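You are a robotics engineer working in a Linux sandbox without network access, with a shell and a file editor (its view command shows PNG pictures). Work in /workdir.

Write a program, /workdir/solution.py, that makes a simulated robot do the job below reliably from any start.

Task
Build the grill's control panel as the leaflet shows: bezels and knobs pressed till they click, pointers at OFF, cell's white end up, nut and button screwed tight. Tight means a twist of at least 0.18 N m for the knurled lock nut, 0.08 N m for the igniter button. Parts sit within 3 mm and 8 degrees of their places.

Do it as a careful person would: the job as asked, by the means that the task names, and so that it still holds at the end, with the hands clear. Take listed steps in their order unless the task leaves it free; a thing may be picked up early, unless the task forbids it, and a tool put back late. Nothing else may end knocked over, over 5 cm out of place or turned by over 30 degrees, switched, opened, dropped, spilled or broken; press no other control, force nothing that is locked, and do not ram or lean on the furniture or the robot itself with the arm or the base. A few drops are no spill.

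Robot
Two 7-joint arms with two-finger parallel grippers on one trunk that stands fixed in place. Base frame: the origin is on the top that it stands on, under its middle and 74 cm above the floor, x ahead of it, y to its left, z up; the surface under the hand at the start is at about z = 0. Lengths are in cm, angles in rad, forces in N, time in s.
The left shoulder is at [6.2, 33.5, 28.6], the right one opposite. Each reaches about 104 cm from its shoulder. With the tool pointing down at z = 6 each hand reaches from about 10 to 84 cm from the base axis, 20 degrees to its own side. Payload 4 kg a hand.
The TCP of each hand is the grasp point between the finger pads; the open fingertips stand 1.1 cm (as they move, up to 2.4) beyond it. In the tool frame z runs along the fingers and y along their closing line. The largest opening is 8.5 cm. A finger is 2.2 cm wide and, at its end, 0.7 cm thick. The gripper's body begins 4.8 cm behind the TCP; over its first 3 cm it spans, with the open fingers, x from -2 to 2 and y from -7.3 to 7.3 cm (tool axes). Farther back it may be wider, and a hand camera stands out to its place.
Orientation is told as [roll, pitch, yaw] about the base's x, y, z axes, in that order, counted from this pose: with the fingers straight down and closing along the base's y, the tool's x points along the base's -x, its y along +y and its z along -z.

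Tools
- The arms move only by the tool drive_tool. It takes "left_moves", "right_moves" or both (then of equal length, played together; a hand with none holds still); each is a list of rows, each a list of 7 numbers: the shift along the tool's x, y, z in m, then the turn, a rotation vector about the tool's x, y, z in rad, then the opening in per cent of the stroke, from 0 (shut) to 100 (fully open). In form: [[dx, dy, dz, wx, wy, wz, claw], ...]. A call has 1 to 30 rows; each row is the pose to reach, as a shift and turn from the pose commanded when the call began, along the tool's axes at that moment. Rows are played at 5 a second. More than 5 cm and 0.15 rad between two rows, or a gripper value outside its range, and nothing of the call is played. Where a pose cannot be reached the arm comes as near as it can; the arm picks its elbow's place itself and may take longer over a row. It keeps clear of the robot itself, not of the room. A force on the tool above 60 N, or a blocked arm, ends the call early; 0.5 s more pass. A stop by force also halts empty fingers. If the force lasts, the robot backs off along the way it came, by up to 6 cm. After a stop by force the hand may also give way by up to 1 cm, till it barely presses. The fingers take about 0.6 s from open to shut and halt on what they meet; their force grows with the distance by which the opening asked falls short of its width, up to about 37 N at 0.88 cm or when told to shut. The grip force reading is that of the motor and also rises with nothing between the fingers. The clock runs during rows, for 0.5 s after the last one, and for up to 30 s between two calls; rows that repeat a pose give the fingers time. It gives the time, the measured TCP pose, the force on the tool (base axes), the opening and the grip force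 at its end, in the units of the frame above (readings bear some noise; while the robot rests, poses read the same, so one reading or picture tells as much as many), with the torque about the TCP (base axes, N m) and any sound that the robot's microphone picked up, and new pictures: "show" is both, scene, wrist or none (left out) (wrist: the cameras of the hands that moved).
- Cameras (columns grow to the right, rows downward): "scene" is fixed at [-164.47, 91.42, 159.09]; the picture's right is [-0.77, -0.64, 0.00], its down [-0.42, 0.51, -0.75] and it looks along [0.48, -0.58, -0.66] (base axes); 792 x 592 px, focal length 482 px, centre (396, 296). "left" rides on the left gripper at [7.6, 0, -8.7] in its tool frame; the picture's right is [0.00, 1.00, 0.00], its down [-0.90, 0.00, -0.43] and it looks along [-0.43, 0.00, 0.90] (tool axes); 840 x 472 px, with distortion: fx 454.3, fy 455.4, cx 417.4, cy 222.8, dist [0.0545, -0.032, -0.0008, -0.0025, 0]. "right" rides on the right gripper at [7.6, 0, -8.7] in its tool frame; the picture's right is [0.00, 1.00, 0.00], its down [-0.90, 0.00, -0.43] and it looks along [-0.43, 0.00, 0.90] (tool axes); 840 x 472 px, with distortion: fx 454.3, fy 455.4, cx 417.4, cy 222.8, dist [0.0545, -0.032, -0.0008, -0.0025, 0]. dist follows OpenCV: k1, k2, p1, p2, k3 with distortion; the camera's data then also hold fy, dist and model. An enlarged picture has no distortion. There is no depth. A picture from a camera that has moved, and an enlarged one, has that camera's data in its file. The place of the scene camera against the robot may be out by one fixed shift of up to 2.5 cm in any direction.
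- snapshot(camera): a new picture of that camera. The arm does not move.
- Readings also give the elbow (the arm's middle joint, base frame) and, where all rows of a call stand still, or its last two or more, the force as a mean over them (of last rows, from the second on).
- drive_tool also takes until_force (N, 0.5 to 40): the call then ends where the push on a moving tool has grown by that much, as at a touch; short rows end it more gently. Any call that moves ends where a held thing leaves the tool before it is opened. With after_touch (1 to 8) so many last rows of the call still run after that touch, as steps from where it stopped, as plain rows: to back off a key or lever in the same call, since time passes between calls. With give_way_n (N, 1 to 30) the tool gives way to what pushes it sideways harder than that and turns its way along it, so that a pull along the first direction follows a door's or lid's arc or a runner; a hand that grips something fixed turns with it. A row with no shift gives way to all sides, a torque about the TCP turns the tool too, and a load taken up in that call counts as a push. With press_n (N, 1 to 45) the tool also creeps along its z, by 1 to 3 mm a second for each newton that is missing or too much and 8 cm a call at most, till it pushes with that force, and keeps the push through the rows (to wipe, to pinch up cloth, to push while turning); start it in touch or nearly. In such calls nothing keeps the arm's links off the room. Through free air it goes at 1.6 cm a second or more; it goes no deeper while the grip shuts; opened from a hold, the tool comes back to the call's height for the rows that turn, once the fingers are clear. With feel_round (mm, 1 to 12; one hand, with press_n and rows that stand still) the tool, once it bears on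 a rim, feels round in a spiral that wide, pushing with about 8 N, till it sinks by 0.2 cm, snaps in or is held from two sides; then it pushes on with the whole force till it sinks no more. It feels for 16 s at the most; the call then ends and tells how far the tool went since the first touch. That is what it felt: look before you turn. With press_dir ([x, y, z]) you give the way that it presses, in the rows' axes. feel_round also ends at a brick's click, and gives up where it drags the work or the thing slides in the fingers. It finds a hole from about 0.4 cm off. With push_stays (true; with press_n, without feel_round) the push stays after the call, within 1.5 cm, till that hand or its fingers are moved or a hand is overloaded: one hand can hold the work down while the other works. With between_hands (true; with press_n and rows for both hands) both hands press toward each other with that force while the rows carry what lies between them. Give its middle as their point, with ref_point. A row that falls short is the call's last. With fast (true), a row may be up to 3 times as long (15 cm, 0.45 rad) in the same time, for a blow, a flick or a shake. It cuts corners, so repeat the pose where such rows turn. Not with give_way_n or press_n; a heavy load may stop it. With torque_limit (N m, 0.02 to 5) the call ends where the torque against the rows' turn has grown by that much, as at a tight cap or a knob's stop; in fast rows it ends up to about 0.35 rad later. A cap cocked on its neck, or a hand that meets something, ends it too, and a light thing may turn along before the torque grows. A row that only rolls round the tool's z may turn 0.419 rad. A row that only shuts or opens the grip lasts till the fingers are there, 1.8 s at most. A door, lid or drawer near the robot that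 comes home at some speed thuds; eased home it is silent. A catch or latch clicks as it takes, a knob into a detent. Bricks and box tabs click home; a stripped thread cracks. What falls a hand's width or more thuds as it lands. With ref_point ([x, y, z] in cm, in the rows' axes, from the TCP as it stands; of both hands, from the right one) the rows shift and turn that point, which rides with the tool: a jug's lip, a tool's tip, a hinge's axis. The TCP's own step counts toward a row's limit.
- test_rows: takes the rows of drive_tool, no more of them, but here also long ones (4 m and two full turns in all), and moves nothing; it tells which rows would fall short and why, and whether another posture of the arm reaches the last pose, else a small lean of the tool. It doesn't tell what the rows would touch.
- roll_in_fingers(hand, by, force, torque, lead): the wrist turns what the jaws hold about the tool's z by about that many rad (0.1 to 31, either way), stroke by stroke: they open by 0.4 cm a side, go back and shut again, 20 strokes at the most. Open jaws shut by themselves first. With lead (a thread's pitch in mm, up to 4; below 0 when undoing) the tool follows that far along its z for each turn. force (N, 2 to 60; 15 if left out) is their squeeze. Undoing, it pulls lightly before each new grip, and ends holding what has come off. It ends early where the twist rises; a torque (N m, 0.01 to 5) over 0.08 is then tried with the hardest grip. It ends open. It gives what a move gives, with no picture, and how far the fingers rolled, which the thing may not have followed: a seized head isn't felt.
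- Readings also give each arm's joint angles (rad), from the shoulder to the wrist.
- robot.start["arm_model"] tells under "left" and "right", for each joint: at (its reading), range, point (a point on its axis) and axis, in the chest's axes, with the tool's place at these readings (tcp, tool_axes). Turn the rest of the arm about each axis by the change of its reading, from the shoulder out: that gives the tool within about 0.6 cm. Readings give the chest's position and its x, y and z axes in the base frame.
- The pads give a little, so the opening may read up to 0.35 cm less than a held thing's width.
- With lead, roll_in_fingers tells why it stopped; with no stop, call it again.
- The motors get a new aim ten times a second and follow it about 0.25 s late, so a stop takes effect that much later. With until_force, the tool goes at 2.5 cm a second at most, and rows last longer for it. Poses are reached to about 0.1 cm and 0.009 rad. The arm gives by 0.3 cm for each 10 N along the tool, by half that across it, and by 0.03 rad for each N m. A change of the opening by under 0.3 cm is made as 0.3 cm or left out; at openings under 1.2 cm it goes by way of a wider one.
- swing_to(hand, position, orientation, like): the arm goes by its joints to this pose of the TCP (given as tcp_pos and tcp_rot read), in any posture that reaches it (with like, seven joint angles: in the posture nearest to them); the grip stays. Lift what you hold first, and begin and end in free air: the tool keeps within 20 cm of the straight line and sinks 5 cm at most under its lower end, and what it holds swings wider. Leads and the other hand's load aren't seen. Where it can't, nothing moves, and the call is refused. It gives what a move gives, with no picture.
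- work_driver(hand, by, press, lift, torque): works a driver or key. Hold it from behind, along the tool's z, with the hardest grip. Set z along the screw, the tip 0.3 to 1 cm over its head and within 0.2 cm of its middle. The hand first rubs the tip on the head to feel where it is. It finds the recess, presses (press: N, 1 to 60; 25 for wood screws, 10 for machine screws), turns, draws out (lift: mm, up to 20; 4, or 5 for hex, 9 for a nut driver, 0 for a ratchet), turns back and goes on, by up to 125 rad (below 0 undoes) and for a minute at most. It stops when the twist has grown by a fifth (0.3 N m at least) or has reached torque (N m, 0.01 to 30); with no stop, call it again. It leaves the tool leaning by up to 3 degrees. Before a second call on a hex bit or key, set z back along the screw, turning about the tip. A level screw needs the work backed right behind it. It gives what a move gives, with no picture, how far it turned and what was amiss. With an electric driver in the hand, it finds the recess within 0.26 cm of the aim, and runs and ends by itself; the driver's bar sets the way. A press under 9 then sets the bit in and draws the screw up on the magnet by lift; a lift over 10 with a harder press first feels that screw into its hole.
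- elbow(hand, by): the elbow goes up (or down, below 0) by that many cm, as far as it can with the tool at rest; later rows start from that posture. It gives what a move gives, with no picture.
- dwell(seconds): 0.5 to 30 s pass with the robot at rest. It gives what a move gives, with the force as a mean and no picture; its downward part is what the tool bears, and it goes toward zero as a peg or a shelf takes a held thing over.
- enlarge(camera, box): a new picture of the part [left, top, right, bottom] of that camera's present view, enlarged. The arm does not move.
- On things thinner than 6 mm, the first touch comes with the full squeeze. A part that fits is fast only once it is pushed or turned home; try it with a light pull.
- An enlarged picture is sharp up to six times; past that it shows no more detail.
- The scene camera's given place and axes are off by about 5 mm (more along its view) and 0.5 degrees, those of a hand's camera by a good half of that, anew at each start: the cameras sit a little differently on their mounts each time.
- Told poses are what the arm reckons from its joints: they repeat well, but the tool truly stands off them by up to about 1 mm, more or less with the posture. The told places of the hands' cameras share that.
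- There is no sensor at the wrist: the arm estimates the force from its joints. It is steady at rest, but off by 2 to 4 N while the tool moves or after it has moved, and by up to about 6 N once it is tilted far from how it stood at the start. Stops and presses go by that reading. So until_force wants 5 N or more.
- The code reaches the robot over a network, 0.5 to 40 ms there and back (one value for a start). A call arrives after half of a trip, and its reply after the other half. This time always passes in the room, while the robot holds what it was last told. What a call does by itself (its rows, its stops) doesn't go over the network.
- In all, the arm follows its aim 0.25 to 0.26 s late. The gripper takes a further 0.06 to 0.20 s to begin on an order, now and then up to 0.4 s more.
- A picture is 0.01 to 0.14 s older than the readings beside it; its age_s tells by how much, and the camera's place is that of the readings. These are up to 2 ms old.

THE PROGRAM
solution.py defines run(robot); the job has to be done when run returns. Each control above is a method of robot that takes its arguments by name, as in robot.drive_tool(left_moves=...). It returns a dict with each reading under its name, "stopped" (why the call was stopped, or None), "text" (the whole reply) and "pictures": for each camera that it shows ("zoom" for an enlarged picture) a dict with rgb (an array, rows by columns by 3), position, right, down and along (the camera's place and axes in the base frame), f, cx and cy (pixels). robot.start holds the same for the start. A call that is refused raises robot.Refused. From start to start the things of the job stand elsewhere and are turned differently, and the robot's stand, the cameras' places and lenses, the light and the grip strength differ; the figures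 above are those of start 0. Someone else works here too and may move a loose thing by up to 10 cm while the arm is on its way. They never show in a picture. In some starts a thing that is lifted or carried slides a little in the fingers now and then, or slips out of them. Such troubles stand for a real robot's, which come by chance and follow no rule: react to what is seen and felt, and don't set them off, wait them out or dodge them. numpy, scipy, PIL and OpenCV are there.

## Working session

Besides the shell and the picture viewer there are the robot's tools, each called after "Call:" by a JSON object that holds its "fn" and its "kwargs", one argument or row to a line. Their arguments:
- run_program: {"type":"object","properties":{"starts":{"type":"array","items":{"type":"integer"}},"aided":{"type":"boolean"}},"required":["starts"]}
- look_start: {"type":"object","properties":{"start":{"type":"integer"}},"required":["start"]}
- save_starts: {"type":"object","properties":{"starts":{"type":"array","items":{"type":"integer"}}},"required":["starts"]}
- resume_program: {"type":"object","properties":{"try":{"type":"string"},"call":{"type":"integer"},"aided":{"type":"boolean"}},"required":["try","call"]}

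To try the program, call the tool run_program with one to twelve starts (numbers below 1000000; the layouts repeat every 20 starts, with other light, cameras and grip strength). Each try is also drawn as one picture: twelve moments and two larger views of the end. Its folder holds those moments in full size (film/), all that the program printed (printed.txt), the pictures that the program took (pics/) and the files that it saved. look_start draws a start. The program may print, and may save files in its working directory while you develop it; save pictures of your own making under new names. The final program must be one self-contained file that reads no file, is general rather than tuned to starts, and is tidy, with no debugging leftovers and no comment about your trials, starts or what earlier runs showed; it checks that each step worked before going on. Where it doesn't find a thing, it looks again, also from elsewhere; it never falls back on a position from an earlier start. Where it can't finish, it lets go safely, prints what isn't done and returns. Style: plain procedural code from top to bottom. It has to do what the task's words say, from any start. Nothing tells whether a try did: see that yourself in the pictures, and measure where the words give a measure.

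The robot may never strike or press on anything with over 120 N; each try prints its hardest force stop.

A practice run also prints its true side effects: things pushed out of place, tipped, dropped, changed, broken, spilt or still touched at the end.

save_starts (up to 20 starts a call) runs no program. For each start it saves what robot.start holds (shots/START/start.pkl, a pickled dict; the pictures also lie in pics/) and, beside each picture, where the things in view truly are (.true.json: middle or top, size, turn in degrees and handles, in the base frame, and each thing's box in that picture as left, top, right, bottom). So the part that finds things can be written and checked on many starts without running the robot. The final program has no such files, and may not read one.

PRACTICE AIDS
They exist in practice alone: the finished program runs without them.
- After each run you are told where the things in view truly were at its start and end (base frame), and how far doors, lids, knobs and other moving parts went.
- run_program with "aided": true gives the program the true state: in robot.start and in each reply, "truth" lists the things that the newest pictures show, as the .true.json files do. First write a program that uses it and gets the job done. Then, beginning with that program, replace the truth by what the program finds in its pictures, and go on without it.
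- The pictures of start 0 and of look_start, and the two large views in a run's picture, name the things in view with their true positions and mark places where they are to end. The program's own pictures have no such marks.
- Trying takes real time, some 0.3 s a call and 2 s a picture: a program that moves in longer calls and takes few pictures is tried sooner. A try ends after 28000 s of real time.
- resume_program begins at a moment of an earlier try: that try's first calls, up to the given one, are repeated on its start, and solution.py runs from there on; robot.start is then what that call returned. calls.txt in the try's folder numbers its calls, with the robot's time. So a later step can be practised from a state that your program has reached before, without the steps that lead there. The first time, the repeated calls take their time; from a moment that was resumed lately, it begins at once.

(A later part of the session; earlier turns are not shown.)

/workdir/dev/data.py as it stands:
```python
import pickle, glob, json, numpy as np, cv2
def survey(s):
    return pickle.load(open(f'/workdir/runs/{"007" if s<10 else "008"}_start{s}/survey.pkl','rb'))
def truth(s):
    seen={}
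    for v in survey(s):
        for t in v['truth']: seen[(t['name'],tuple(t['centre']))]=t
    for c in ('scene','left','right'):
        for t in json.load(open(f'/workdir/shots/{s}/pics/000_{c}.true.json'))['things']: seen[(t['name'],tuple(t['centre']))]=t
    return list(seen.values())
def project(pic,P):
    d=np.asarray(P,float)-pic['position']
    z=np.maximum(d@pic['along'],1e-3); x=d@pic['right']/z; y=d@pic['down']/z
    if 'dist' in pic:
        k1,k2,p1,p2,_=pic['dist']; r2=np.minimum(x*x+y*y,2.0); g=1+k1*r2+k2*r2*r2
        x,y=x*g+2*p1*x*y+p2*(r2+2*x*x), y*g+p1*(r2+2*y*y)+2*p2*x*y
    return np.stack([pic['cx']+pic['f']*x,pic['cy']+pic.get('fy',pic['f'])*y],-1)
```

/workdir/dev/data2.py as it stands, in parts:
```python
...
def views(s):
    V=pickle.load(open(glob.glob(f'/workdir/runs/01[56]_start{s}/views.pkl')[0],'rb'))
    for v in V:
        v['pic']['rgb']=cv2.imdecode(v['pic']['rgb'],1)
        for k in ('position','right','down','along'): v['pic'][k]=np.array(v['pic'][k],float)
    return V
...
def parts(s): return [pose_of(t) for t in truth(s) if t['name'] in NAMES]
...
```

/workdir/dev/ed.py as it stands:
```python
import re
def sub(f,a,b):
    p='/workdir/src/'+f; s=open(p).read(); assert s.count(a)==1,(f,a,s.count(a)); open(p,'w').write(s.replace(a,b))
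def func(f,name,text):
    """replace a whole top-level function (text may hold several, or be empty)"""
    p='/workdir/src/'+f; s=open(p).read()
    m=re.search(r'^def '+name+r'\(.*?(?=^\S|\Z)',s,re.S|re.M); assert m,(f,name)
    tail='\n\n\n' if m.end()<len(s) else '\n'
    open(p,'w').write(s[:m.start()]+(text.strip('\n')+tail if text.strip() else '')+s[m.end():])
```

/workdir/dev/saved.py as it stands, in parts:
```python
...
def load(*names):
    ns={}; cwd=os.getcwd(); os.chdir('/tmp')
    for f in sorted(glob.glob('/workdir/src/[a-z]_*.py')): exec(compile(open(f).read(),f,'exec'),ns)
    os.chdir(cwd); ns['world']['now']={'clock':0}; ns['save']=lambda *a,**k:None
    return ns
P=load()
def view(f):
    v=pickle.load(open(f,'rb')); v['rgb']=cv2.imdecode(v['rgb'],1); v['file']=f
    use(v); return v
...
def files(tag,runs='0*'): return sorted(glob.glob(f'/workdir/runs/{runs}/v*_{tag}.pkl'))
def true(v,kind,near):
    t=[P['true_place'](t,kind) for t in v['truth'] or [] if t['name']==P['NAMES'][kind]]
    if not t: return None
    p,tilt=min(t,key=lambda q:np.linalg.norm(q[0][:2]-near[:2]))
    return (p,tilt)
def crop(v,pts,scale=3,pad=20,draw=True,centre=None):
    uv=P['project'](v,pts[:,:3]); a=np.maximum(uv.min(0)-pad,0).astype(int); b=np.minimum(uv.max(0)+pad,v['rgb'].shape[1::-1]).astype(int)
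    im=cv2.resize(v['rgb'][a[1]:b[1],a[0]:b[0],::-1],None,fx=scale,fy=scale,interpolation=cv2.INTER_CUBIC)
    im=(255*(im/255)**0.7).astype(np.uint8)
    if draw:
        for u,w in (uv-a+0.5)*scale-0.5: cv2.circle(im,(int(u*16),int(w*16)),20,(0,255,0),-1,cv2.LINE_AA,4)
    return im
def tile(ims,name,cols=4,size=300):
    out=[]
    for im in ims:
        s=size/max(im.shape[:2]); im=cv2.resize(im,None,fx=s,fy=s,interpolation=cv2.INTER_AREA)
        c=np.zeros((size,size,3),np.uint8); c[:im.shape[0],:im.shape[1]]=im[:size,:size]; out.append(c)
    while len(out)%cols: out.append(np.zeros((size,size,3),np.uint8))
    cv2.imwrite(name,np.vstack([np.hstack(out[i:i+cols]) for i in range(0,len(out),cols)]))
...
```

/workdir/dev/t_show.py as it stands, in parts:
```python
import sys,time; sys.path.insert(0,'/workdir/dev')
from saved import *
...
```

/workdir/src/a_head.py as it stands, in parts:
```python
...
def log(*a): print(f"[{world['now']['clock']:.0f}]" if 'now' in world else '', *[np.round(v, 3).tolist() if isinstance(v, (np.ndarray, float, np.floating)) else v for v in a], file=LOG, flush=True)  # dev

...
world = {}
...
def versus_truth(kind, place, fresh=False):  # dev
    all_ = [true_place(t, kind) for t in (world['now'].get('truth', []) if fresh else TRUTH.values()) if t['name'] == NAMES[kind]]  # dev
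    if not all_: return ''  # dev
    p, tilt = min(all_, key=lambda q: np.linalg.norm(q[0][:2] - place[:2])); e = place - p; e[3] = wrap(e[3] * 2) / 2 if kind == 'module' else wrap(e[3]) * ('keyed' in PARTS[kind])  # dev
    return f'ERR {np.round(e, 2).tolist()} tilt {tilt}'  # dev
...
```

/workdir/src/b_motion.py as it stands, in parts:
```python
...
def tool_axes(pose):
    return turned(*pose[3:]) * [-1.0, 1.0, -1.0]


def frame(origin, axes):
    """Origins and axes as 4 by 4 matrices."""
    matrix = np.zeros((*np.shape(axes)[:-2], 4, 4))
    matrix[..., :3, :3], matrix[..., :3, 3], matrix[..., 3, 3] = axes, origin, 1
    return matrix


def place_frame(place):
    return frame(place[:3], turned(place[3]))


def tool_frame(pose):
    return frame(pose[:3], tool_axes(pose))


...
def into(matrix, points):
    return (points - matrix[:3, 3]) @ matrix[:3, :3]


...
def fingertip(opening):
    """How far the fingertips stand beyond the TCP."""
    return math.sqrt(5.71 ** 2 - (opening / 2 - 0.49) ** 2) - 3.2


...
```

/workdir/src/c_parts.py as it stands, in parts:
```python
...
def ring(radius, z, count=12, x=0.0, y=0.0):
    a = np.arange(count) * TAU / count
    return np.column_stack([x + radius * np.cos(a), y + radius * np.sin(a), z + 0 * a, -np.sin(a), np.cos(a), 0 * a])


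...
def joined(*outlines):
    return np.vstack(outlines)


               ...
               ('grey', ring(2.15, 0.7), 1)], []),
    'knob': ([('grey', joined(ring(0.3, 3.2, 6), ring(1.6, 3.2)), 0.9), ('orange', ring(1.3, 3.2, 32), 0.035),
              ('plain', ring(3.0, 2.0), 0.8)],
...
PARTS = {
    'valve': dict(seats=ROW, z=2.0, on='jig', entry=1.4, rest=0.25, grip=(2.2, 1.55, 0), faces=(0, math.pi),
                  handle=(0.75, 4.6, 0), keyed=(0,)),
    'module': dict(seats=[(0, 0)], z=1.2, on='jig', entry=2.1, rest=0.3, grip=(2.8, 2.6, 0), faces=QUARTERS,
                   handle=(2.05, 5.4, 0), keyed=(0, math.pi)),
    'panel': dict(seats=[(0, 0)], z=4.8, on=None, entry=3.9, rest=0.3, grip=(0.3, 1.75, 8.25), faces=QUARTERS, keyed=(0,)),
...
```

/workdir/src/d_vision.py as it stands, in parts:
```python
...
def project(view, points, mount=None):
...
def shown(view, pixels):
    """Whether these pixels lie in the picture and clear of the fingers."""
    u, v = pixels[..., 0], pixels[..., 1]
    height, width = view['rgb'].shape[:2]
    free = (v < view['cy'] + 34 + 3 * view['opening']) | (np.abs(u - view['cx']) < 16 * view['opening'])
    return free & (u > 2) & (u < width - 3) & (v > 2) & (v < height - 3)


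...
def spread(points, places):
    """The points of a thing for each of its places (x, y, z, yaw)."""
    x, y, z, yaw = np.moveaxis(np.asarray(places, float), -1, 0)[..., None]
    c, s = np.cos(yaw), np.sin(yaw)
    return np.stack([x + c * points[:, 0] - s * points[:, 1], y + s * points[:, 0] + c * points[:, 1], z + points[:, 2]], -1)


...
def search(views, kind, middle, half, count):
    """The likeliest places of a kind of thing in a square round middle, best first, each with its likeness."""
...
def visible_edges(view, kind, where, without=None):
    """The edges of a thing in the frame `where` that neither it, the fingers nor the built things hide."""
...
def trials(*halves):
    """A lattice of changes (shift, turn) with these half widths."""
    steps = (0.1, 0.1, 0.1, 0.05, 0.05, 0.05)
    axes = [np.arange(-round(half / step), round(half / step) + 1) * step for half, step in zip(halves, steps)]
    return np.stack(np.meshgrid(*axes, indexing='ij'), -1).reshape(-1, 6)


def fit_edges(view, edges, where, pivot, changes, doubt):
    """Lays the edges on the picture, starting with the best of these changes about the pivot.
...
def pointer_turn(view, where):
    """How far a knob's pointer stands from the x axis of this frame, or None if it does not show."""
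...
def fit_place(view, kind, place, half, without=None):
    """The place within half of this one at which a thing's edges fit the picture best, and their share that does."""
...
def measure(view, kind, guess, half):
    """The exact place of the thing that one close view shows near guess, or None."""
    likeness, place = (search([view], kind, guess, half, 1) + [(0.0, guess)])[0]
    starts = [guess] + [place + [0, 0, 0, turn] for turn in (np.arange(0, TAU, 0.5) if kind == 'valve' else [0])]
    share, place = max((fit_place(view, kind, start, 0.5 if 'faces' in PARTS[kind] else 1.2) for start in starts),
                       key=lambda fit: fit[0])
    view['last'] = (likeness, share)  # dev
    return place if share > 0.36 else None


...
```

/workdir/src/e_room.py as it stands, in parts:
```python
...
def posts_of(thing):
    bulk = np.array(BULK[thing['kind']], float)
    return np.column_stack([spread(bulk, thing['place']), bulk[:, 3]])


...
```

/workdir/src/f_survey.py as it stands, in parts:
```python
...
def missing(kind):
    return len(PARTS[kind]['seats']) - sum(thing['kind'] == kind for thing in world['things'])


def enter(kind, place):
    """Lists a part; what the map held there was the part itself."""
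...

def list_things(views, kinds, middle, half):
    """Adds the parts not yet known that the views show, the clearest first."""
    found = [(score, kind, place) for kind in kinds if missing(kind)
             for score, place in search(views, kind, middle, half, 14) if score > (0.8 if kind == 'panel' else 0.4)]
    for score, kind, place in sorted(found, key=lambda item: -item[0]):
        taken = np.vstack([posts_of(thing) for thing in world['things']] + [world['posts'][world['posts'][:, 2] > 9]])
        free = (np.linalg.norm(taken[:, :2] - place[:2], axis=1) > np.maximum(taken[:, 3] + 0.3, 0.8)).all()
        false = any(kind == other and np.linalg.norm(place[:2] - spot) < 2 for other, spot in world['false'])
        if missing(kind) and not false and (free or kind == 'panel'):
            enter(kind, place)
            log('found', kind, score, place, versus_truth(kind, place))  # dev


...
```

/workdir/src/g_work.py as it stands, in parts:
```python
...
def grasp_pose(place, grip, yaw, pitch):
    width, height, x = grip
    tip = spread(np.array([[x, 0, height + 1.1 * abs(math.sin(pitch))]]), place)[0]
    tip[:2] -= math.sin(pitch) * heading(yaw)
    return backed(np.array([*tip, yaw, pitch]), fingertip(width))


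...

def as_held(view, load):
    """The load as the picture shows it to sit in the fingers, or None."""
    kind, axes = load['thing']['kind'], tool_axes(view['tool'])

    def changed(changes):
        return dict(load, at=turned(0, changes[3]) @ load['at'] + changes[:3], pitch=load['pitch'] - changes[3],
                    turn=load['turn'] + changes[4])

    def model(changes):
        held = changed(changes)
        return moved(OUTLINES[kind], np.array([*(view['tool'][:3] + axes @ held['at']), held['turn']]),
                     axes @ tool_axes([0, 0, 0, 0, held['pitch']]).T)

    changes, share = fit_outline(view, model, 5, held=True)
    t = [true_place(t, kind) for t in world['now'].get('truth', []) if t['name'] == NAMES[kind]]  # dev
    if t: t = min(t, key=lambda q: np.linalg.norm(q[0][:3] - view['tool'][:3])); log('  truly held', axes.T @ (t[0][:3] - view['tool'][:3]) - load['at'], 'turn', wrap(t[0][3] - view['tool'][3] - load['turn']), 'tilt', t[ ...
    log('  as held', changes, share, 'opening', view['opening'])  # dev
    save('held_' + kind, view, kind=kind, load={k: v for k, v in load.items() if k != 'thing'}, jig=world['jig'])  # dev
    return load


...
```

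```bash
cd /workdir && cat > /tmp/e.py <<'E'
import sys,re; sys.path.insert(0,'/workdir/dev')
from ed import *
sub('d_vision.py','''    share, place = max((fit_place(view, kind, start, 0.5 if 'faces' in PARTS[kind] else 1.2) for start in starts),
                       key=lambda fit: fit[0])
''','''    fits = [fit_place(view, kind, start, 0.5 if 'faces' in PARTS[kind] else 1.2) for start in starts]
    share, place = max(fits, key=lambda fit: fit[0] + 0.07 * (fit is fits[0]))
''')
sub('d_vision.py','share > 0.36','share > 0.33')
func('g_work.py','load_of','''
def as_load(thing, width, where):
    """A thing in the hand: its frame in the tool's, the pitch that holds it upright, and its turn against the tool."""
    pitch = math.atan2(where[0, 2], -where[2, 2])
    x, y, _ = tool_axes([0, 0, 0, 0, pitch]) @ where[:3, 0]
    return dict(thing=thing, width=width, frame=where, at=where[:3, 3], pitch=pitch, turn=math.atan2(y, x))


def load_of(thing, grip, yaw, pitch):
    pose = grasp_pose(thing['place'], grip, yaw, pitch)
    return as_load(thing, grip[0], np.linalg.inv(tool_frame(pose)) @ place_frame(thing['place']))
''')
func('g_work.py','as_held','''
def as_held(view, load):
    """The load as the picture shows it to sit in the fingers, or None if the picture leaves doubt."""
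    kind, tool = load['thing']['kind'], tool_frame(view['tool'])
    where, pads = tool @ load['frame'], tool @ frame([0, 0, fingertip(load['width']) - 1], np.eye(3))
    edges = visible_edges(view, kind, where)
    share, found = fit_edges(view, edges, where, pads, trials(0.2, 0, 0, 0, 0, 0), (0.3, 0.1, 0.05, 0.02, 0.005, 0.01))
    _, slid = fit_edges(view, edges, where, pads, trials(0.7, 0, 0.7, 0, 0.3, 0) + [0, 0, 0.4, 0, 0, 0], (2, 0.1, 2, 0.02, 1, 0.01))
    rival, slid = fit_edges(view, visible_edges(view, kind, slid), slid, pads, np.zeros((1, 6)), (1, 0.1, 1, 0.02, 0.5, 0.01))
    view['last'] = (share, rival, into(tool, slid[:3, 3]) - load['at'], as_load(0, 0, np.linalg.inv(tool) @ slid)['pitch'] - load['pitch'])  # dev
    if rival > share + 0.1:
        share, found = rival, slid
    turn = pointer_turn(view, found) if kind == 'knob' else 0.0
    if share < 0.3 or turn is None:
        return None
    return as_load(load['thing'], load['width'], np.linalg.inv(tool) @ found @ place_frame([0, 0, 0, turn]))
''')
E
python3 /tmp/e.py && cat > dev/t_held.py <<'E'
import sys,time; sys.path.insert(0,'/workdir/dev')
from saved import *
P['world']['things']=[]
runs=sys.argv[1]; slide=float(sys.argv[2]); rng=np.random.default_rng(0)
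def getload(v):
    l=v['load']; F=l['frame'] if 'frame' in l else P['frame'](l['at'],P['tool_axes']([0,0,0,0,l['pitch']]).T@P['turned'](l['turn']))
    return P['as_load'](dict(kind=v['kind']),l['width'],F)
for k in sys.argv[3:] or ['valve','module','panel','nut','cell','button','bezel','knob']:
    E=[];S=[];t0=time.time()
    for f in files('held_'+k,runs)[:40]:
        v=view(f); l=getload(v)
        if abs(v['opening']-l['width'])>0.4: continue
        pad=P['frame']([0,0,1.3],np.eye(3)); c=slide*rng.uniform([-.4,0,-.15],[.4,.6,.15])
        l2=P['as_load'](l['thing'],l['width'],np.linalg.inv(pad@P['frame']([c[0],0,c[1]],P['turned'](0,c[2]))@np.linalg.inv(pad))@l['frame'])
        h=P['as_held'](v,l2)
        if h is None: print('  ',f[14:],'none',np.round(v['last'][:2],2)); continue
        e=np.r_[h['at']-l['at'],h['pitch']-l['pitch'],P['wrap'](h['turn']-l['turn'])]
        t=true(v,k,v['tool'])
        if k=='knob' and t: e[4]=P['wrap'](h['turn']+v['tool'][3]-t[0][3])
        E.append(e); S.append(np.r_[v['last'][:2],v['last'][1]-v['last'][0],v['last'][2],v['last'][3]])
        if np.abs(e[:3]).max()>0.22 or abs(e[3:]).max()>0.04: print('  ',f[14:],e.round(2),np.round(v['last'][:2],2),c.round(2) if slide else '')
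    E=np.array(E); S=np.array(S); print(k,len(E),'mean',E.mean(0).round(2),'sd',E.std(0).round(3),'share min/med',S[:,0].min().round(2),np.median(S[:,0]).round(2),'max gain',S[:,2].max().round(2),'free sd',S[:,3:].std(0).round(2),'%.2fs'%((time.time()-t0)/len(E)))
E
python3 dev/t_held.py '01[89]*' 0; python3 dev/t_held.py '01[89]*' 1 | grep -v "^   "
```

```text
valve 40 mean [ 0.06 -0.    0.   -0.    0.  ] sd [0.053 0.029 0.004 0.    0.001] share min/med 0.6 0.74 max gain 0.08 free sd [0.06 0.04 0.07 0.01] 0.07s
module 17 mean [-0.01 -0.02  0.    0.    0.  ] sd [0.052 0.029 0.004 0.    0.   ] share min/med 0.7 0.75 max gain 0.08 free sd [0.08 0.04 0.11 0.01] 0.05s
   018_start0/v018_held_panel.pkl [ 0.06 -0.01  0.24 -0.02  0.  ] [0.81 0.91] 
   019_start1/v031_held_panel.pkl [-0.04  0.01  0.29  0.    0.  ] [0.39 0.69] 
   019_start2/v027_held_panel.pkl [ 0.19  0.    0.27 -0.14  0.  ] [0.73 0.89] 
   019_start5/v035_held_panel.pkl [-0.04  0.11  0.34  0.02 -0.  ] [0.69 0.87] 
   019_start5/v036_held_panel.pkl [-0.04  0.12  0.37  0.02 -0.  ] [0.6  0.86] 
panel 15 mean [ 0.02  0.02  0.16 -0.01 -0.  ] sd [0.066 0.04  0.127 0.037 0.002] share min/med 0.39 0.8 max gain 0.29 free sd [0.07 0.04 0.11 0.04] 0.04s
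nut 15 mean [-0.   -0.02 -0.    0.    0.  ] sd [0.052 0.028 0.001 0.    0.   ] share min/med 0.63 0.77 max gain 0.06 free sd [0.09 0.03 0.08 0.01] 0.04s
   019_start7/v042_held_cell.pkl [-0.47 -0.03  0.02  0.01 -0.  ] [0.32 0.78] 
   019_start7/v043_held_cell.pkl [-0.53 -0.04  0.16 -0.   -0.  ] [0.38 0.84] 
   019_start8/v032_held_cell.pkl [-0.4  -0.08 -0.02  0.    0.  ] [0.42 0.79] 
   019_start8/v033_held_cell.pkl [-0.38 -0.05 -0.06  0.01  0.  ] [0.39 0.77] 
cell 15 mean [-0.19 -0.01  0.01  0.    0.  ] sd [0.16  0.046 0.044 0.002 0.001] share min/med 0.32 0.78 max gain 0.46 free sd [0.16 0.05 0.05 0.  ] 0.04s
button 13 mean [-0.12 -0.03 -0.    0.   -0.  ] sd [0.062 0.026 0.003 0.    0.   ] share min/med 0.65 0.74 max gain 0.07 free sd [0.07 0.02 0.13 0.1 ] 0.05s
bezel 40 mean [-0.05 -0.   -0.01  0.   -0.  ] sd [0.058 0.026 0.004 0.    0.   ] share min/med 0.5 0.58 max gain 0.08 free sd [0.07 0.03 0.08 0.01] 0.07s
   018_start0/v047_held_knob.pkl [-0.35 -0.03 -0.06  0.    0.  ] [0.39 0.77] 
   018_start0/v048_held_knob.pkl [-0.29 -0.03 -0.08 -0.01 -0.01] [0.39 0.73] 
   019_start4/v086_held_knob.pkl [-0.04  0.04 -0.01 -0.   -0.04] [0.76 0.75] 
   019_start4/v090_held_knob.pkl [-0.08  0.06  0.31  0.02 -0.02] [0.54 0.74] 
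knob 40 mean [-0.03  0.01  0.    0.   -0.  ] sd [0.091 0.028 0.051 0.004 0.018] share min/med 0.39 0.75 max gain 0.39 free sd [0.09 0.03 0.08 0.01] 0.07s
valve 40 mean [ 0.08 -0.    0.03 -0.01  0.  ] sd [0.067 0.036 0.077 0.013 0.001] share min/med 0.28 0.49 max gain 0.43 free sd [0.34 0.04 0.17 0.1 ] 0.07s
module 17 mean [-0.02 -0.03 -0.02  0.01  0.  ] sd [0.059 0.039 0.055 0.008 0.001] share min/med 0.24 0.55 max gain 0.52 free sd [0.45 0.04 0.17 0.09] 0.05s
panel 15 mean [ 0.    0.02  0.15 -0.    0.  ] sd [0.074 0.042 0.24  0.046 0.001] share min/med 0.33 0.57 max gain 0.48 free sd [0.31 0.04 0.19 0.08] 0.04s
nut 15 mean [-0.01 -0.02  0.    0.01 -0.  ] sd [0.093 0.034 0.08  0.012 0.   ] share min/med 0.27 0.42 max gain 0.48 free sd [0.27 0.03 0.19 0.1 ] 0.04s
cell 15 mean [-0.19 -0.01 -0.02  0.    0.  ] sd [0.163 0.05  0.084 0.005 0.001] share min/med 0.24 0.47 max gain 0.59 free sd [0.64 0.05 0.16 0.1 ] 0.04s
button 13 mean [-0.09 -0.02 -0.04 -0.03  0.  ] sd [0.093 0.021 0.143 0.106 0.   ] share min/med 0.33 0.49 max gain 0.41 free sd [0.25 0.02 0.2  0.13] 0.05s
bezel 40 mean [ 0.01 -0.   -0.1   0.   -0.  ] sd [0.08  0.03  0.103 0.036 0.   ] share min/med 0.26 0.46 max gain 0.34 free sd [0.24 0.03 0.21 0.08] 0.07s
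knob 40 mean [-0.01  0.02 -0.03 -0.   -0.  ] sd [0.103 0.03  0.119 0.009 0.024] share min/med 0.33 0.48 max gain 0.42 free sd [0.3  0.03 0.17 0.08] 0.07s
```

```bash
cd /workdir && for r in 018_start0 019_start1 019_start2 019_start5 019_start7; do echo == $r; awk '/choose panel/{f=1} /choose nut/{f=0} f' runs/$r/log.txt | grep -av "test\|choose\|sight\|as held" | head -9 | cut -c1-150; done; echo; grep -a -B3 -A8 "" runs/019_start4/log.txt | awk '/choose knob/{f=1} f' | grep -a "truly\|lowered\|built" | cut -c1-130
```

```text
== 018_start0
[394]   grip 0.29 32.8 [0.007, 0.089, -0.05, 0.001, -0.002] [-0.3, -0.1, -1.0]
[398]   truly held [0.028, 0.043, 0.123] turn 0.007 tilt 1
[407] move stopped left stopped in row 19 (left hand): the force on the tool changed by as much as was asked; the commanded pose now lies on the row's
[407]   lowered [0.005, 0.024, -0.04, -0.004, -0.001] [-1.9, -0.9, -2.7]
[410]   built panel True ERR [0.02, -0.04, -0.05, 0.0] tilt 0
== 019_start1
[529]   grip 0.28 34.0 [-0.026, 0.03, 0.02, 0.002, -0.003] [-0.2, 1.9, -1.7]
[531]   truly held [-0.008, 0.013, 0.084] turn 0.003 tilt 1
[533]   truly held [0.03, -0.068, 0.18] turn 0.004 tilt 0
[542]   lowered [0.032, -0.026, 0.02, -0.001, -0.004] [-0.1, 0.9, -1.7]
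[545]   built panel True ERR [-0.06, -0.02, -0.05, -0.0] tilt 0
== 019_start2
[437]   grip 0.3 44.2 [-0.0, 0.028, -0.02, -0.002, -0.007] [0.9, 1.4, -2.1]
[439]   truly held [-0.038, 0.059, -0.011] turn 0.002 tilt 1
[447]   truly held [-0.045, -0.009, 0.144] turn 0.002 tilt 8
[457]   lowered [-0.441, -0.538, 5.21, 0.223, 0.007] [0.9, 0.2, -6.4]
[459]   pressed {} [-0.431, -0.598, 3.3, 0.223, -0.004] [0.7, 2.0, -2.7] 
[477]   pressed {'feel_round': 4} [-0.831, -0.698, 2.1, 0.208, 0.051] [4.6, -0.7, 3.3] 
[478]   TROUBLE True [34.29, -26.62, 18.84, -1.363, 0.046] []
[478]    via ready [0.986, 1.354, 2.321, 2.197, -0.915, 2.044, -3.063]
[479] swing refused right [43.0, -16.0, 32.0, 3.142, 0.0] it found no way there; nothing moved
== 019_start5
[572]   grip 0.27 35.7 [0.02, -0.015, 0.04, -0.002, 0.0] [0.8, -1.8, 1.3]
[574]   truly held [0.02, -0.114, 0.153] turn -0.002 tilt 2
[578]   truly held [0.083, -0.13, 0.127] turn -0.003 tilt 1
[586]   lowered [0.008, -0.042, 0.06, -0.004, 0.0] [0.1, -3.2, -2.8]
[590]   built panel True ERR [-0.1, 0.1, -0.05, 0.0] tilt 0
== 019_start7
[568]   grip 0.29 45.0 [-0.079, -0.048, 0.03, 0.0, -0.007] [1.1, -3.2, 0.0]
[570]   truly held [0.134, -0.046, 0.082] turn 0.009 tilt 1
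[573]   truly held [0.161, -0.017, 0.125] turn 0.001 tilt 1
[581]   lowered [-0.001, -0.02, 0.05, 0.003, -0.005] [-0.3, -0.8, 1.4]
[586]   built panel True ERR [0.02, -0.05, -0.05, -0.0] tilt 0

[1070]   truly held [-0.07, 0.024, 0.028] turn 0.01 tilt 0
[1078]   truly held [-0.064, 0.031, -0.042] turn 0.015 tilt 0
[1086]   lowered [-0.01, 0.02, 0.158, -0.003, 0.002] [0.4, -1.2, 0.8]
[1104]   built knob True ERR [0.01, -0.01, -0.0, -0.0] tilt 0
[1122]   truly held [0.044, 0.054, 0.028] turn -0.005 tilt 0
[1126]   truly held [0.001, 0.022, 0.018] turn -0.001 tilt 0
[1135]   lowered [0.017, -0.01, 0.158, 0.003, 0.003] [-0.5, 1.2, 1.1]
[1152]   built knob True ERR [-0.01, -0.01, -0.0, -0.0] tilt 0
[1169]   truly held [-0.13, -0.029, 0.058] turn -0.049 tilt 0
[1176]   truly held [-0.072, -0.013, 0.048] turn -0.053 tilt 0
[1184]   lowered [-0.042, -0.05, 1.618, 0.004, 0.0] [-0.3, -1.0, 0.5]
[1215]   built knob True ERR [-0.04, -0.01, -0.0, 0.05] tilt 0
[1229]   truly held [0.027, -0.035, 0.099] turn 0.029 tilt 1
[1234]   truly held [-0.05, -0.054, 0.122] turn 0.027 tilt 0
[1255]   truly held [-0.055, 0.018, 0.038] turn -0.213 tilt 0
[1262]   truly held [-0.051, 0.006, 0.038] turn -0.213 tilt 0
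[1270]   lowered [0.005, -0.03, 1.598, -0.001, 0.003] [0.7, -0.3, 2.1]
[1296]   truly held [-0.045, 0.023, -0.052] turn -0.201 tilt 0
[1316]   truly held [-0.138, -0.016, 0.127] turn 0.002 tilt 0
[1321]   truly held [-0.076, 0.065, 0.168] turn -0.005 tilt 0
[1329]   lowered [0.015, -0.04, 1.828, 0.006, -0.002] [-0.3, -0.6, 0.9]
[1356]   truly held [-0.164, 0.01, 0.288] turn 0.005 tilt 1
[1378]   truly held [0.034, 0.003, -0.002] turn 0.01 tilt 1
[1386]   truly held [0.056, 0.009, -0.042] turn 0.006 tilt 0
[1395]   lowered [0.045, -0.09, 0.148, -0.001, 0.0] [-0.2, -0.3, 0.5]
[1400]   built knob True ERR [-0.06, -0.01, -0.0, -0.0] tilt 0
```

```bash
cd /workdir && cat > dev/t_built.py <<'E'
import sys,time; sys.path.insert(0,'/workdir/dev')
from saved import *
import collections
R=collections.defaultdict(list)
for run in sorted(glob.glob('/workdir/runs/'+sys.argv[1])):
    things=None; last=None
    for f in sorted(glob.glob(run+'/v*_held_*.pkl')+glob.glob(run+'/v*_built_*.pkl')):
        if '_held_' in f: last=f; continue
        h=view(last); v=view(f); k=v['kind']
        if things is None: things=[dict(kind='jig',place=h['jig'][h['hand']],built=True)]
        P['world']['things']=things; pl=v['place']; t=true(v,k,pl)
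        s,p=P['fit_place'](v,k,pl,0.3); s0,_=P['fit_place'](h,k,pl,0.3)
        e=p-t[0]; e[3]=P['wrap'](e[3]*2)/2 if k=='module' else P['wrap'](e[3])*('keyed' in P['PARTS'][k])
        on=P['PARTS'][k]['on']; ss=[0,0,0]
        if on:
            th=min([x for x in things if x['kind']==on],key=lambda x:np.linalg.norm(x['place'][:2]-pl[:2]))
            w=P['place_frame'](th['place']); ed=P['visible_edges'](h,on,w); ed=ed[np.linalg.norm(P['out_of'](w,ed[:,:3])[:,:2]-pl[:2],axis=1)<3.3]
            sh,w2=P['fit_edges'](h,ed,w,w,P['trials'](.2,.2,0,0,0,0),(.3,.3,0,0,0,0)); ss=[sh,*(w2[:2,3]-w[:2,3])]
        R[k].append([s,s0,*e[[0,1,3]],*ss])
        things.append(dict(kind=k,place=pl,built=True))
for k,r in R.items():
    r=np.array(r); print(k,len(r),'built share',np.percentile(r[:,0],[0,50]).round(2),'empty',np.percentile(r[:,1],[50,100]).round(2),'err rms',np.sqrt((r[:,2:5]**2).mean(0)).round(3),'max',abs(r[:,2:5]).max(0).round(2),'| seat share',np.percentile(r[:,5],[0,50]).round(2),'rms',np.sqrt((r[:,6:]**2).mean(0)).round(3),abs(r[:,6:]).max().round(2))
E
python3 dev/t_built.py '01[89]*'
```

```text
Traceback (most recent call last):
  File "/workdir/dev/t_built.py", line 13, in <module>
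    e=p-t[0]; e[3]=P['wrap'](e[3]*2)/2 if k=='module' else P['wrap'](e[3])*('keyed' in P['PARTS'][k])
        ~^^^
TypeError: 'NoneType' object is not subscriptable
```

```bash
cd /workdir && sed -i 's/t=true(v,k,pl)$/t=true(v,k,pl) or (pl,0)/' dev/t_built.py && python3 dev/t_built.py '01[89]*'
```

```text
valve 35 built share [0.51 0.64] empty [0.15 0.21] err rms [0.058 0.057 0.006] max [0.13 0.12 0.01] | seat share [0.58 0.72] rms [0.046 0.037] 0.11
module 8 built share [0.73 0.77] empty [0.33 0.41] err rms [0.071 0.048 0.006] max [0.11 0.07 0.01] | seat share [0.77 0.8 ] rms [0.036 0.028] 0.07
panel 7 built share [0.62 0.7 ] empty [0.67 0.79] err rms [0.079 0.06  0.003] max [0.18 0.12 0.01] | seat share [0. 0.] rms [0. 0.] 0.0
nut 7 built share [0.6  0.77] empty [0.25 0.37] err rms [0.05  0.065 0.   ] max [0.09 0.14 0.  ] | seat share [0.59 0.63] rms [0.04  0.035] 0.06
cell 7 built share [0.6  0.67] empty [0.36 0.43] err rms [0.057 0.059 0.   ] max [0.12 0.09 0.  ] | seat share [0.57 0.61] rms [0.055 0.016] 0.1
button 7 built share [0.6  0.67] empty [0.36 0.44] err rms [0.065 0.053 0.   ] max [0.14 0.08 0.  ] | seat share [0.53 0.69] rms [0.093 0.109] 0.21
bezel 27 built share [0.38 0.44] empty [0.19 0.31] err rms [0.121 0.108 0.   ] max [0.24 0.24 0.  ] | seat share [0.53 0.7 ] rms [0.062 0.046] 0.13
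knob 24 built share [0.47 0.63] empty [0.   0.48] err rms [0.078 0.061 0.024] max [0.28 0.15 0.09] | seat share [0.6  0.66] rms [0.049 0.051] 0.12
```

```bash
cd /workdir && cat dev/data2.py && sed -n 1,30p /tmp/d.py 2>/dev/null | head -40
```

```text
import pickle, glob, json, numpy as np, cv2, sys, os
sys.path.insert(0,'/workdir/dev')
import data
STARTS=[14,17,21,22,25,27,29,30,32,36]
def views(s):
    V=pickle.load(open(glob.glob(f'/workdir/runs/01[56]_start{s}/views.pkl')[0],'rb'))
    for v in V:
        v['pic']['rgb']=cv2.imdecode(v['pic']['rgb'],1)
        for k in ('position','right','down','along'): v['pic'][k]=np.array(v['pic'][k],float)
    return V
_T={}
def truth(s):
    if s%20 in _T: return _T[s%20]
    f=f'/tmp/truth{s%20}.json'
    if not os.path.exists(f):
        seen=data.truth(s%20)
        for g in glob.glob('/workdir/runs/01[56]_start*/views.pkl'):
            if int(g.split('start')[1].split('/')[0])%20==s%20:
                for v in pickle.load(open(g,'rb')): seen+=v['truth']
        out=[]
        for t in seen:
            if not any(t['name']==u['name'] and np.hypot(*(np.array(t['centre'])-u['centre'])[:2])<1 for u in out): out.append(t)
        json.dump(out,open(f,'w'))
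    _T[s%20]=json.load(open(f)); return _T[s%20]
NAMES={'gas valve':'valve','igniter module':'module','igniter cell':'cell','knurled lock nut':'nut','igniter button':'button','knob bezel':'bezel','control knob':'knob','control panel':'panel'}
def pose_of(t):
    k=NAMES.get(t['name']); x,y,z=t['centre']; a=np.radians(t['yaw'])
    if k in('valve','knob','panel'): a+=np.pi/2
    if k=='module': a+=np.pi/2
    if k=='valve': x-=1.2*np.cos(a); y-=1.2*np.sin(a)
    return k,x,y,a
def parts(s): return [pose_of(t) for t in truth(s) if t['name'] in NAMES]
def load(*names):
    ns={}; os.chdir('/tmp')
    for n in names: exec(compile(open(f'/workdir/src/{n}.py').read(),n,'exec'),ns)
    return ns
import sys,time; sys.path.insert(0,'/workdir/dev')
from data2 import *
import data
ns=load('a_head','b_motion','c_parts','d_vision'); globals().update({k:v for k,v in ns.items() if k not in('views','truth','parts','load')})
def setup(s,old=False):
    if old: V=[as_view(v['pic'],v['hand'],None,8.5) for v in data.survey(s)]
    else: V=[as_view(v['pic'],v['hand'],v['pose'],8.5) for v in views(s) if v['tag']=='survey']
    world['mount']={h:np.zeros(6) for h in SIDE}; world['wood']={h:wood_hue([v for v in V if v['hand']==h]) for h in SIDE}
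    return V
if __name__=='__main__':
  old=sys.argv[1]=='old'
  for s in map(int,sys.argv[2:]):
    V=setup(s,old); P=parts(s); t=time.time(); out=[]
    for kind in MARKS:
        F=search(V,kind,(32,0,0),82)
        T=[(x,y,a) for k,x,y,a in P if k==kind]
        if kind=='panel': T=[(x-2.9*np.cos(a),y-2.9*np.sin(a),a) for x,y,a in T]
        good=[];bad=[]
        for sc,p in F:
            m=[q for q in T if np.hypot(*(p[:2]-q[:2]))<1]
            if m:
                e=wrap(p[3]-m[0][2]) if kind!='module' else wrap(2*(p[3]-m[0][2]))/2
                good.append(f'{sc:.2f}'+(f'(yaw{e:.2f})' if MARKS[kind][1] and abs(e)>.2 else ''))
            else: bad.append(f'{sc:.2f}'+(f'@{p[0]:.0f},{p[1]:.0f}' if sc>.4 else ''))
        out.append(f"{kind} {' '.join(good)}{' MISS'*(len(T)-len(good))} / {' '.join(bad[:2 if kind=='jig' else 1])}")
    print(s,f'{time.time()-t:.0f}s',' | '.join(out),flush=True)
```

```bash
cd /workdir && cat > dev/t_survey.py <<'E'
import sys,time; sys.path.insert(0,'/workdir/dev')
from saved import P,np
import data2,collections
R=collections.defaultdict(lambda:([],[]))
for s in map(int,sys.argv[1:]):
    V=[P['as_view'](v['pic'],v['hand'],np.array([*v['pose'][:4],v['pose'][4] if len(v['pose'])>4 else 0]),8.5) for v in data2.views(s) if v['tag']=='survey']
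    W=P['world']; W['mount']={h:np.zeros(6) for h in P['SIDE']}; W['wood']={h:P['wood_hue']([v for v in V if v['hand']==h]) for h in P['SIDE']}; W['things']=[]
    T=data2.parts(s)
    for k in P['PARTS']:
        if k=='panel': continue
        for sc,p in P['search'](V,k,(32,0,0),70,14):
            if sc<0.2: continue
            good=any(q[0]==k and np.hypot(*(p[:2]-q[1:3]))<1 for q in T)
            vs=sorted([v for v in V if P['shown'](v,P['project'](v,P['spread'](P['ring'](3,1,6),p))).all()],key=lambda v:np.linalg.norm(v['position']-p[:3]))[:3]
            sh=sorted([P['fit_place'](v,k,p,0.5)[0] for v in vs]+[0,0])
            R[k][1-good].append((round(sc,2),round(np.mean(sh[-2:]),2)))
for k,(g,b) in R.items(): print(k,len(g),'true worst',sorted(g)[:3],sorted(g,key=lambda x:x[1])[:3],'\n    false',len(b),sorted(b)[-3:],sorted(b,key=lambda x:x[1])[-3:])
E
time python3 dev/t_survey.py 14 17 21 22 25 27 29 30 32 36 2>&1 | sed 's/np.float64//g'
```

```text
valve 40 true worst [(0.49, (0.28)), (0.96, (0.5)), (0.98, (0.43))] [(0.49, (0.28)), (0.99, (0.41)), (0.98, (0.43))] 
    false 69 [(0.48, (0.26)), (0.49, (0.24)), (0.5, (0.2))] [(0.4, (0.29)), (0.38, (0.31)), (0.22, (0.35))]
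module 10 true worst [(0.93, (0.71)), (0.96, (0.84)), (0.97, (0.69))] [(0.97, (0.69)), (0.93, (0.71)), (1.0, (0.73))] 
    false 130 [(0.67, (0.15)), (0.68, (0.18)), (0.69, (0.17))] [(0.48, (0.35)), (0.58, (0.4)), (0.5, (0.41))]
nut 10 true worst [(1.0, (0.76)), (1.0, (0.78)), (1.0, (0.78))] [(1.0, (0.76)), (1.0, (0.78)), (1.0, (0.78))] 
    false 130 [(0.56, (0.34)), (0.56, (0.37)), (0.59, (0.33))] [(0.46, (0.44)), (0.46, (0.45)), (0.47, (0.48))]
cell 10 true worst [(0.94, (0.71)), (0.97, (0.7)), (0.98, (0.66))] [(0.98, (0.66)), (0.97, (0.7)), (0.94, (0.71))] 
    false 12 [(0.33, (0.46)), (0.34, (0.38)), (0.41, (0.2))] [(0.33, (0.46)), (0.32, (0.5)), (0.28, (0.55))]
button 10 true worst [(1.0, (0.36)), (1.0, (0.63)), (1.0, (0.67))] [(1.0, (0.36)), (1.0, (0.63)), (1.0, (0.67))] 
    false 0 [] []
bezel 39 true worst [(0.99, (0.64)), (1.0, (0.28)), (1.0, (0.43))] [(1.0, (0.28)), (1.0, (0.43)), (1.0, (0.44))] 
    false 101 [(0.57, (0.26)), (0.59, (0.17)), (1.0, (0.46))] [(0.41, (0.29)), (0.47, (0.31)), (1.0, (0.46))]
knob 37 true worst [(0.69, (0.67)), (0.77, (0.73)), (0.8, (0.7))] [(0.95, (0.24)), (0.95, (0.51)), (0.9, (0.55))] 
    false 103 [(0.87, (0.11)), (0.88, (0.06)), (0.89, (0.09))] [(0.58, (0.22)), (0.67, (0.28)), (0.45, (0.42))]
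real	2m6.489s
user	2m54.652s
sys	0m4.296s
```

```bash
cd /workdir && cat > /tmp/a.py <<'E'
import sys,time; sys.path.insert(0,'/workdir/dev')
from saved import P,np
import data2,collections
for s in map(int,sys.argv[1:]):
    V=[P['as_view'](v['pic'],v['hand'],np.array([*v['pose'][:4],v['pose'][4] if len(v['pose'])>4 else 0]),8.5) for v in data2.views(s) if v['tag']=='survey']
    W=P['world']; W['mount']={h:np.zeros(6) for h in P['SIDE']}; W['wood']={h:P['wood_hue']([v for v in V if v['hand']==h]) for h in P['SIDE']}; W['things']=[]
    T=data2.parts(s)
    for k in ['knob','valve','bezel']:
        F=P['search'](V,k,(32,0,0),70,14); Tk=[q for q in T if q[0]==k]
        for q in Tk:
            if not any(np.hypot(*(p[:2]-q[1:3]))<1 and sc>0.65 for sc,p in F): print(s,'missed',k,np.round(q[1:],1),len(Tk),[(round(sc,2),p.round(1).tolist()) for sc,p in F if np.hypot(*(p[:2]-q[1:3]))<4])
        if len(Tk)!=4: print(s,k,'truth has',len(Tk))
        print(s,k,[(round(sc,2),p[:2].round(0).tolist()) for sc,p in F if sc>0.75 and not any(np.hypot(*(p[:2]-q[1:3]))<1 for q in Tk)]) if k=='knob' else 0
E
python3 /tmp/a.py 14 17 21 22 25 27 29 30 32 36 | grep -v "\[\]$"
```

```text
14 knob [(0.85, [19.0, -13.0]), (0.84, [19.0, -19.0]), (0.81, [19.0, -15.0])]
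17 knob [(0.87, [25.0, 1.0]), (0.85, [24.0, 7.0])]
21 knob [(0.89, [29.0, 2.0]), (0.84, [29.0, 7.0])]
22 knob [(0.87, [30.0, -28.0]), (0.86, [30.0, -23.0]), (0.85, [30.0, -26.0])]
25 knob [(0.86, [29.0, 3.0]), (0.85, [29.0, 6.0]), (0.84, [29.0, 1.0])]
27 knob [(0.85, [30.0, -8.0]), (0.83, [29.0, -4.0])]
27 missed valve [67.7 27.2 -0.4] 4 [(0.49, [67.4, 27.4, 0.0, 5.9])]
29 knob [(0.88, [29.0, -17.0]), (0.84, [29.0, -13.0])]
30 knob [(0.85, [30.0, 12.0]), (0.83, [30.0, 17.0]), (0.83, [29.0, 15.0])]
30 missed bezel [12.6 -4.9 -2.1] 4 [(1.0, [12.0, -4.1, 0.0, 0.0])]
32 knob [(0.85, [25.0, 1.0]), (0.84, [25.0, 6.0])]
36 knob [(0.85, [29.0, -8.0]), (0.83, [29.0, -3.0])]
```

```bash
cd /workdir && cat > /tmp/a.py <<'E'
import sys,time; sys.path.insert(0,'/workdir/dev')
from saved import *
import data2,collections
ims=[]
for s in map(int,sys.argv[1:]):
    V=[P['as_view'](v['pic'],v['hand'],np.array([*v['pose'][:4],v['pose'][4] if len(v['pose'])>4 else 0]),8.5) for v in data2.views(s) if v['tag']=='survey']
    W=P['world']; W['mount']={h:np.zeros(6) for h in P['SIDE']}; W['wood']={h:P['wood_hue']([v for v in V if v['hand']==h]) for h in P['SIDE']}; W['things']=[]
    T=data2.parts(s)
    for k in ['knob','valve']:
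        F=P['search'](V,k,(32,0,0),70,14); Tk=[q for q in T if q[0]==k]
        for q in Tk:
            if not any(np.hypot(*(p[:2]-q[1:3]))<1 and sc>0.65 for sc,p in F):
                p=np.array([*q[1:3],0,q[3]]); print(s,'missed',k,np.round(q[1:],1),P['search'](V,k,p,1,1), P['likeness'](V,P['MARKS'][k][0],P['lattice'](1,.3)+p).max())
                vs=sorted([v for v in V if P['shown'](v,P['project'](v,p[None,:3])).all()],key=lambda v:np.linalg.norm(v['position']-p[:3]))[:3]
                for v in (vs+vs+vs)[:3]: ims.append(crop(v,P['spread'](P['ring'](2,3,6),p),scale=3,pad=25,draw=False))
tile(ims,'/tmp/t.png',cols=6,size=220)
E
python3 /tmp/a.py 14 17 21 22 25 27 29 30 32 36
```

```text
22 missed knob [ 12.4 -72.1  -0.6] [(0.9017623662948608, array([ 12.5       , -71.61111111,   0.        ,   5.54666667]))] 0.9157666
22 missed knob [ 22.  -72.2  -0.6] [(0.8802067041397095, array([ 22.28214286, -72.02857143,   0.        ,   5.65928571]))] 0.90475583
27 missed valve [67.7 27.2 -0.4] [(0.49000921845436096, array([67.37017968, 27.40385106,  0.        ,  5.97      ]))] 0.48178288
29 missed knob [  5.8 -45.    3.2] [(0.4326777160167694, array([  6.83333333, -44.2       ,   0.        ,   1.02      ]))] 0.7022275
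```

View /tmp/t.png

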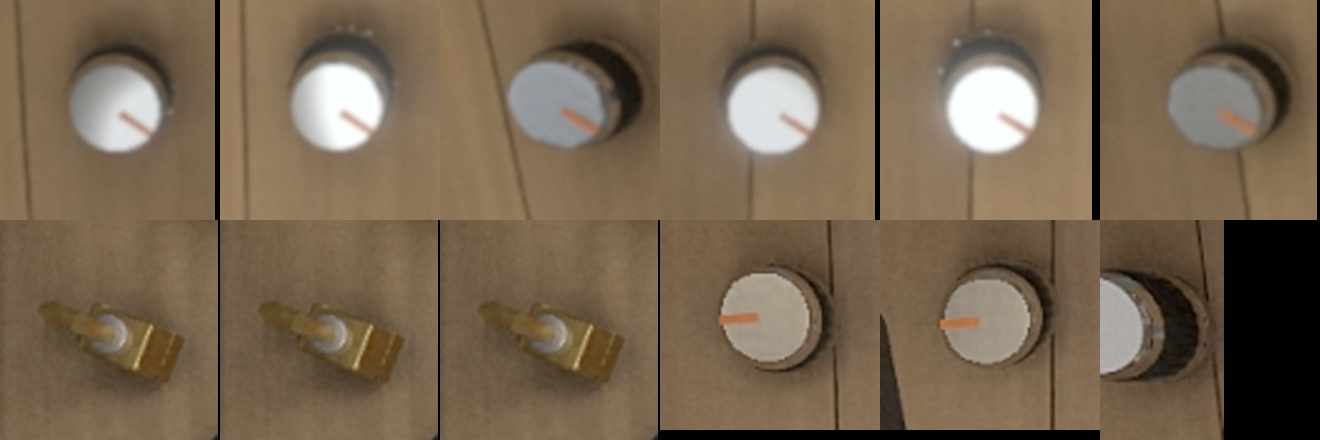

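```bash
cd /workdir && cat > /tmp/e.py <<'E'
import sys,re; sys.path.insert(0,'/workdir/dev')
from ed import *
sub('c_parts.py',"'knob': ([('grey', joined(ring(0.3, 3.2, 6), ring(1.6, 3.2)), 0.9),","'knob': ([('pale', joined(ring(0.3, 3.2, 6), ring(1.5, 3.2)), 0.85),")
func('f_survey.py','list_things','''
def is_free(place):
    """Whether nothing known stands there."""
    taken = np.vstack([posts_of(thing) for thing in world['things']] + [world['posts'][world['posts'][:, 2] > 9]])
    return (np.linalg.norm(taken[:, :2] - place[:2], axis=1) > np.maximum(taken[:, 3] + 0.3, 0.8)).all()


def borne_out(views, kind, place):
    """The share of a thing's edges that the nearest views of this place show."""
    views = [view for view in views if shown(view, project(view, spread(ring(2, 2, 6), place))).all()]
    views = sorted(views, key=lambda view: np.linalg.norm(view['position'] - place[:3]))[:3]
    return np.mean(sorted(fit_place(view, kind, place, 0.5)[0] for view in views)[-2:] or [0.0])


def list_things(views, kinds, middle, half):
    """Adds the parts not yet known that the views show, the clearest first."""
    found = []
    for kind in filter(missing, kinds):
        for likeness, place in search(views, kind, middle, half, 20):
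            false = any(kind == other and np.linalg.norm(place[:2] - spot) < 2 for other, spot in world['false'])
            if likeness > 0.3 and not false and (kind == 'panel' or is_free(place)):
                found.append((likeness + borne_out(views, kind, place), kind, place))
    for score, kind, place in sorted(found, key=lambda item: -item[0]):
        if score > 0.95 and missing(kind) and (kind == 'panel' or is_free(place)):
            enter(kind, place)
            log('found', kind, score, place, versus_truth(kind, place))  # dev
    world['dbg'] = found  # dev
''')
E
python3 /tmp/e.py; cat > dev/t_survey.py <<'E'
import sys,time; sys.path.insert(0,'/workdir/dev')
from saved import P,np
import data2,collections
P['log']=lambda *a:None
for s in map(int,sys.argv[1:]):
    V=[P['as_view'](v['pic'],v['hand'],np.array([*v['pose'][:4],v['pose'][4] if len(v['pose'])>4 else 0]),8.5) for v in data2.views(s) if v['tag']=='survey']
    W=P['world']; W['mount']={h:np.zeros(6) for h in P['SIDE']}; W['wood']={h:P['wood_hue']([v for v in V if v['hand']==h]) for h in P['SIDE']}
    t=time.time(); jig=P['find_jig'](V); W.update(things=[dict(kind='jig',place=jig,built=True)],posts=np.zeros((0,4)),false=[]); T=data2.parts(s)
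    P['list_things'](V,['panel'],(32,jig[1],0),62); pan=sorted(round(float(f[0]),2) for f in W['dbg'])[-2:]
    P['list_things'](V,P['PARTS'],(32,jig[1],0),62)
    ok=lambda k,p: any(q[0]==k and np.hypot(*(p[:2]-q[1:3]))<1.2 for q in T)
    print(s,'%.0fs'%(time.time()-t),len(W['things'])-1,'panel',pan,'wrong',[(t['kind'],t['place'][:2].round()) for t in W['things'][2:] if not ok(t['kind'],t['place'])],'low true',sorted((round(float(f[0]),2),f[1]) for f in W['dbg'] if ok(*f[1:]))[:2],'high false',sorted((round(float(f[0]),2),f[1]) for f in W['dbg'] if not ok(*f[1:]))[-2:],flush=True)
E
time python3 dev/t_survey.py 14 17 21 22 25 27 29 30 32 36 2>&1
```

```text
14 20s 17 panel [1.1, 1.76] wrong [] low true [(1.4, 'valve'), (1.42, 'knob')] high false [(0.82, 'nut'), (0.88, 'knob')]
17 19s 17 panel [1.07, 1.78] wrong [] low true [(1.42, 'valve'), (1.45, 'knob')] high false [(0.84, 'nut'), (0.93, 'nut')]
21 18s 17 panel [1.05, 1.77] wrong [] low true [(1.47, 'bezel'), (1.48, 'bezel')] high false [(0.85, 'nut'), (0.95, 'nut')]
22 18s 17 panel [1.03, 1.79] wrong [] low true [(1.45, 'bezel'), (1.5, 'valve')] high false [(0.78, 'nut'), (0.84, 'nut')]
25 17s 17 panel [1.12, 1.85] wrong [] low true [(1.43, 'bezel'), (1.5, 'bezel')] high false [(0.95, 'knob'), (1.05, 'knob')]
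27 16s 17 panel [1.1, 1.82] wrong [] low true [(1.07, 'valve'), (1.47, 'bezel')] high false [(0.93, 'knob'), (0.93, 'knob')]
29 15s 17 panel [1.03, 1.76] wrong [] low true [(1.04, 'knob'), (1.45, 'valve')] high false [(0.97, 'nut'), (1.02, 'knob')]
30 15s 17 panel [0.97, 1.85] wrong [] low true [(1.43, 'valve'), (1.43, 'valve')] high false [(1.02, 'knob'), (1.6, 'knob')]
32 14s 17 panel [1.1, 1.88] wrong [] low true [(1.46, 'valve'), (1.51, 'valve')] high false [(0.87, 'nut'), (0.9, 'nut')]
36 15s 17 panel [1.05, 1.85] wrong [] low true [(1.49, 'knob'), (1.49, 'valve')] high false [(1.0, 'knob'), (1.04, 'knob')]
real	2m51.670s
user	3m40.283s
sys	0m4.044s
```

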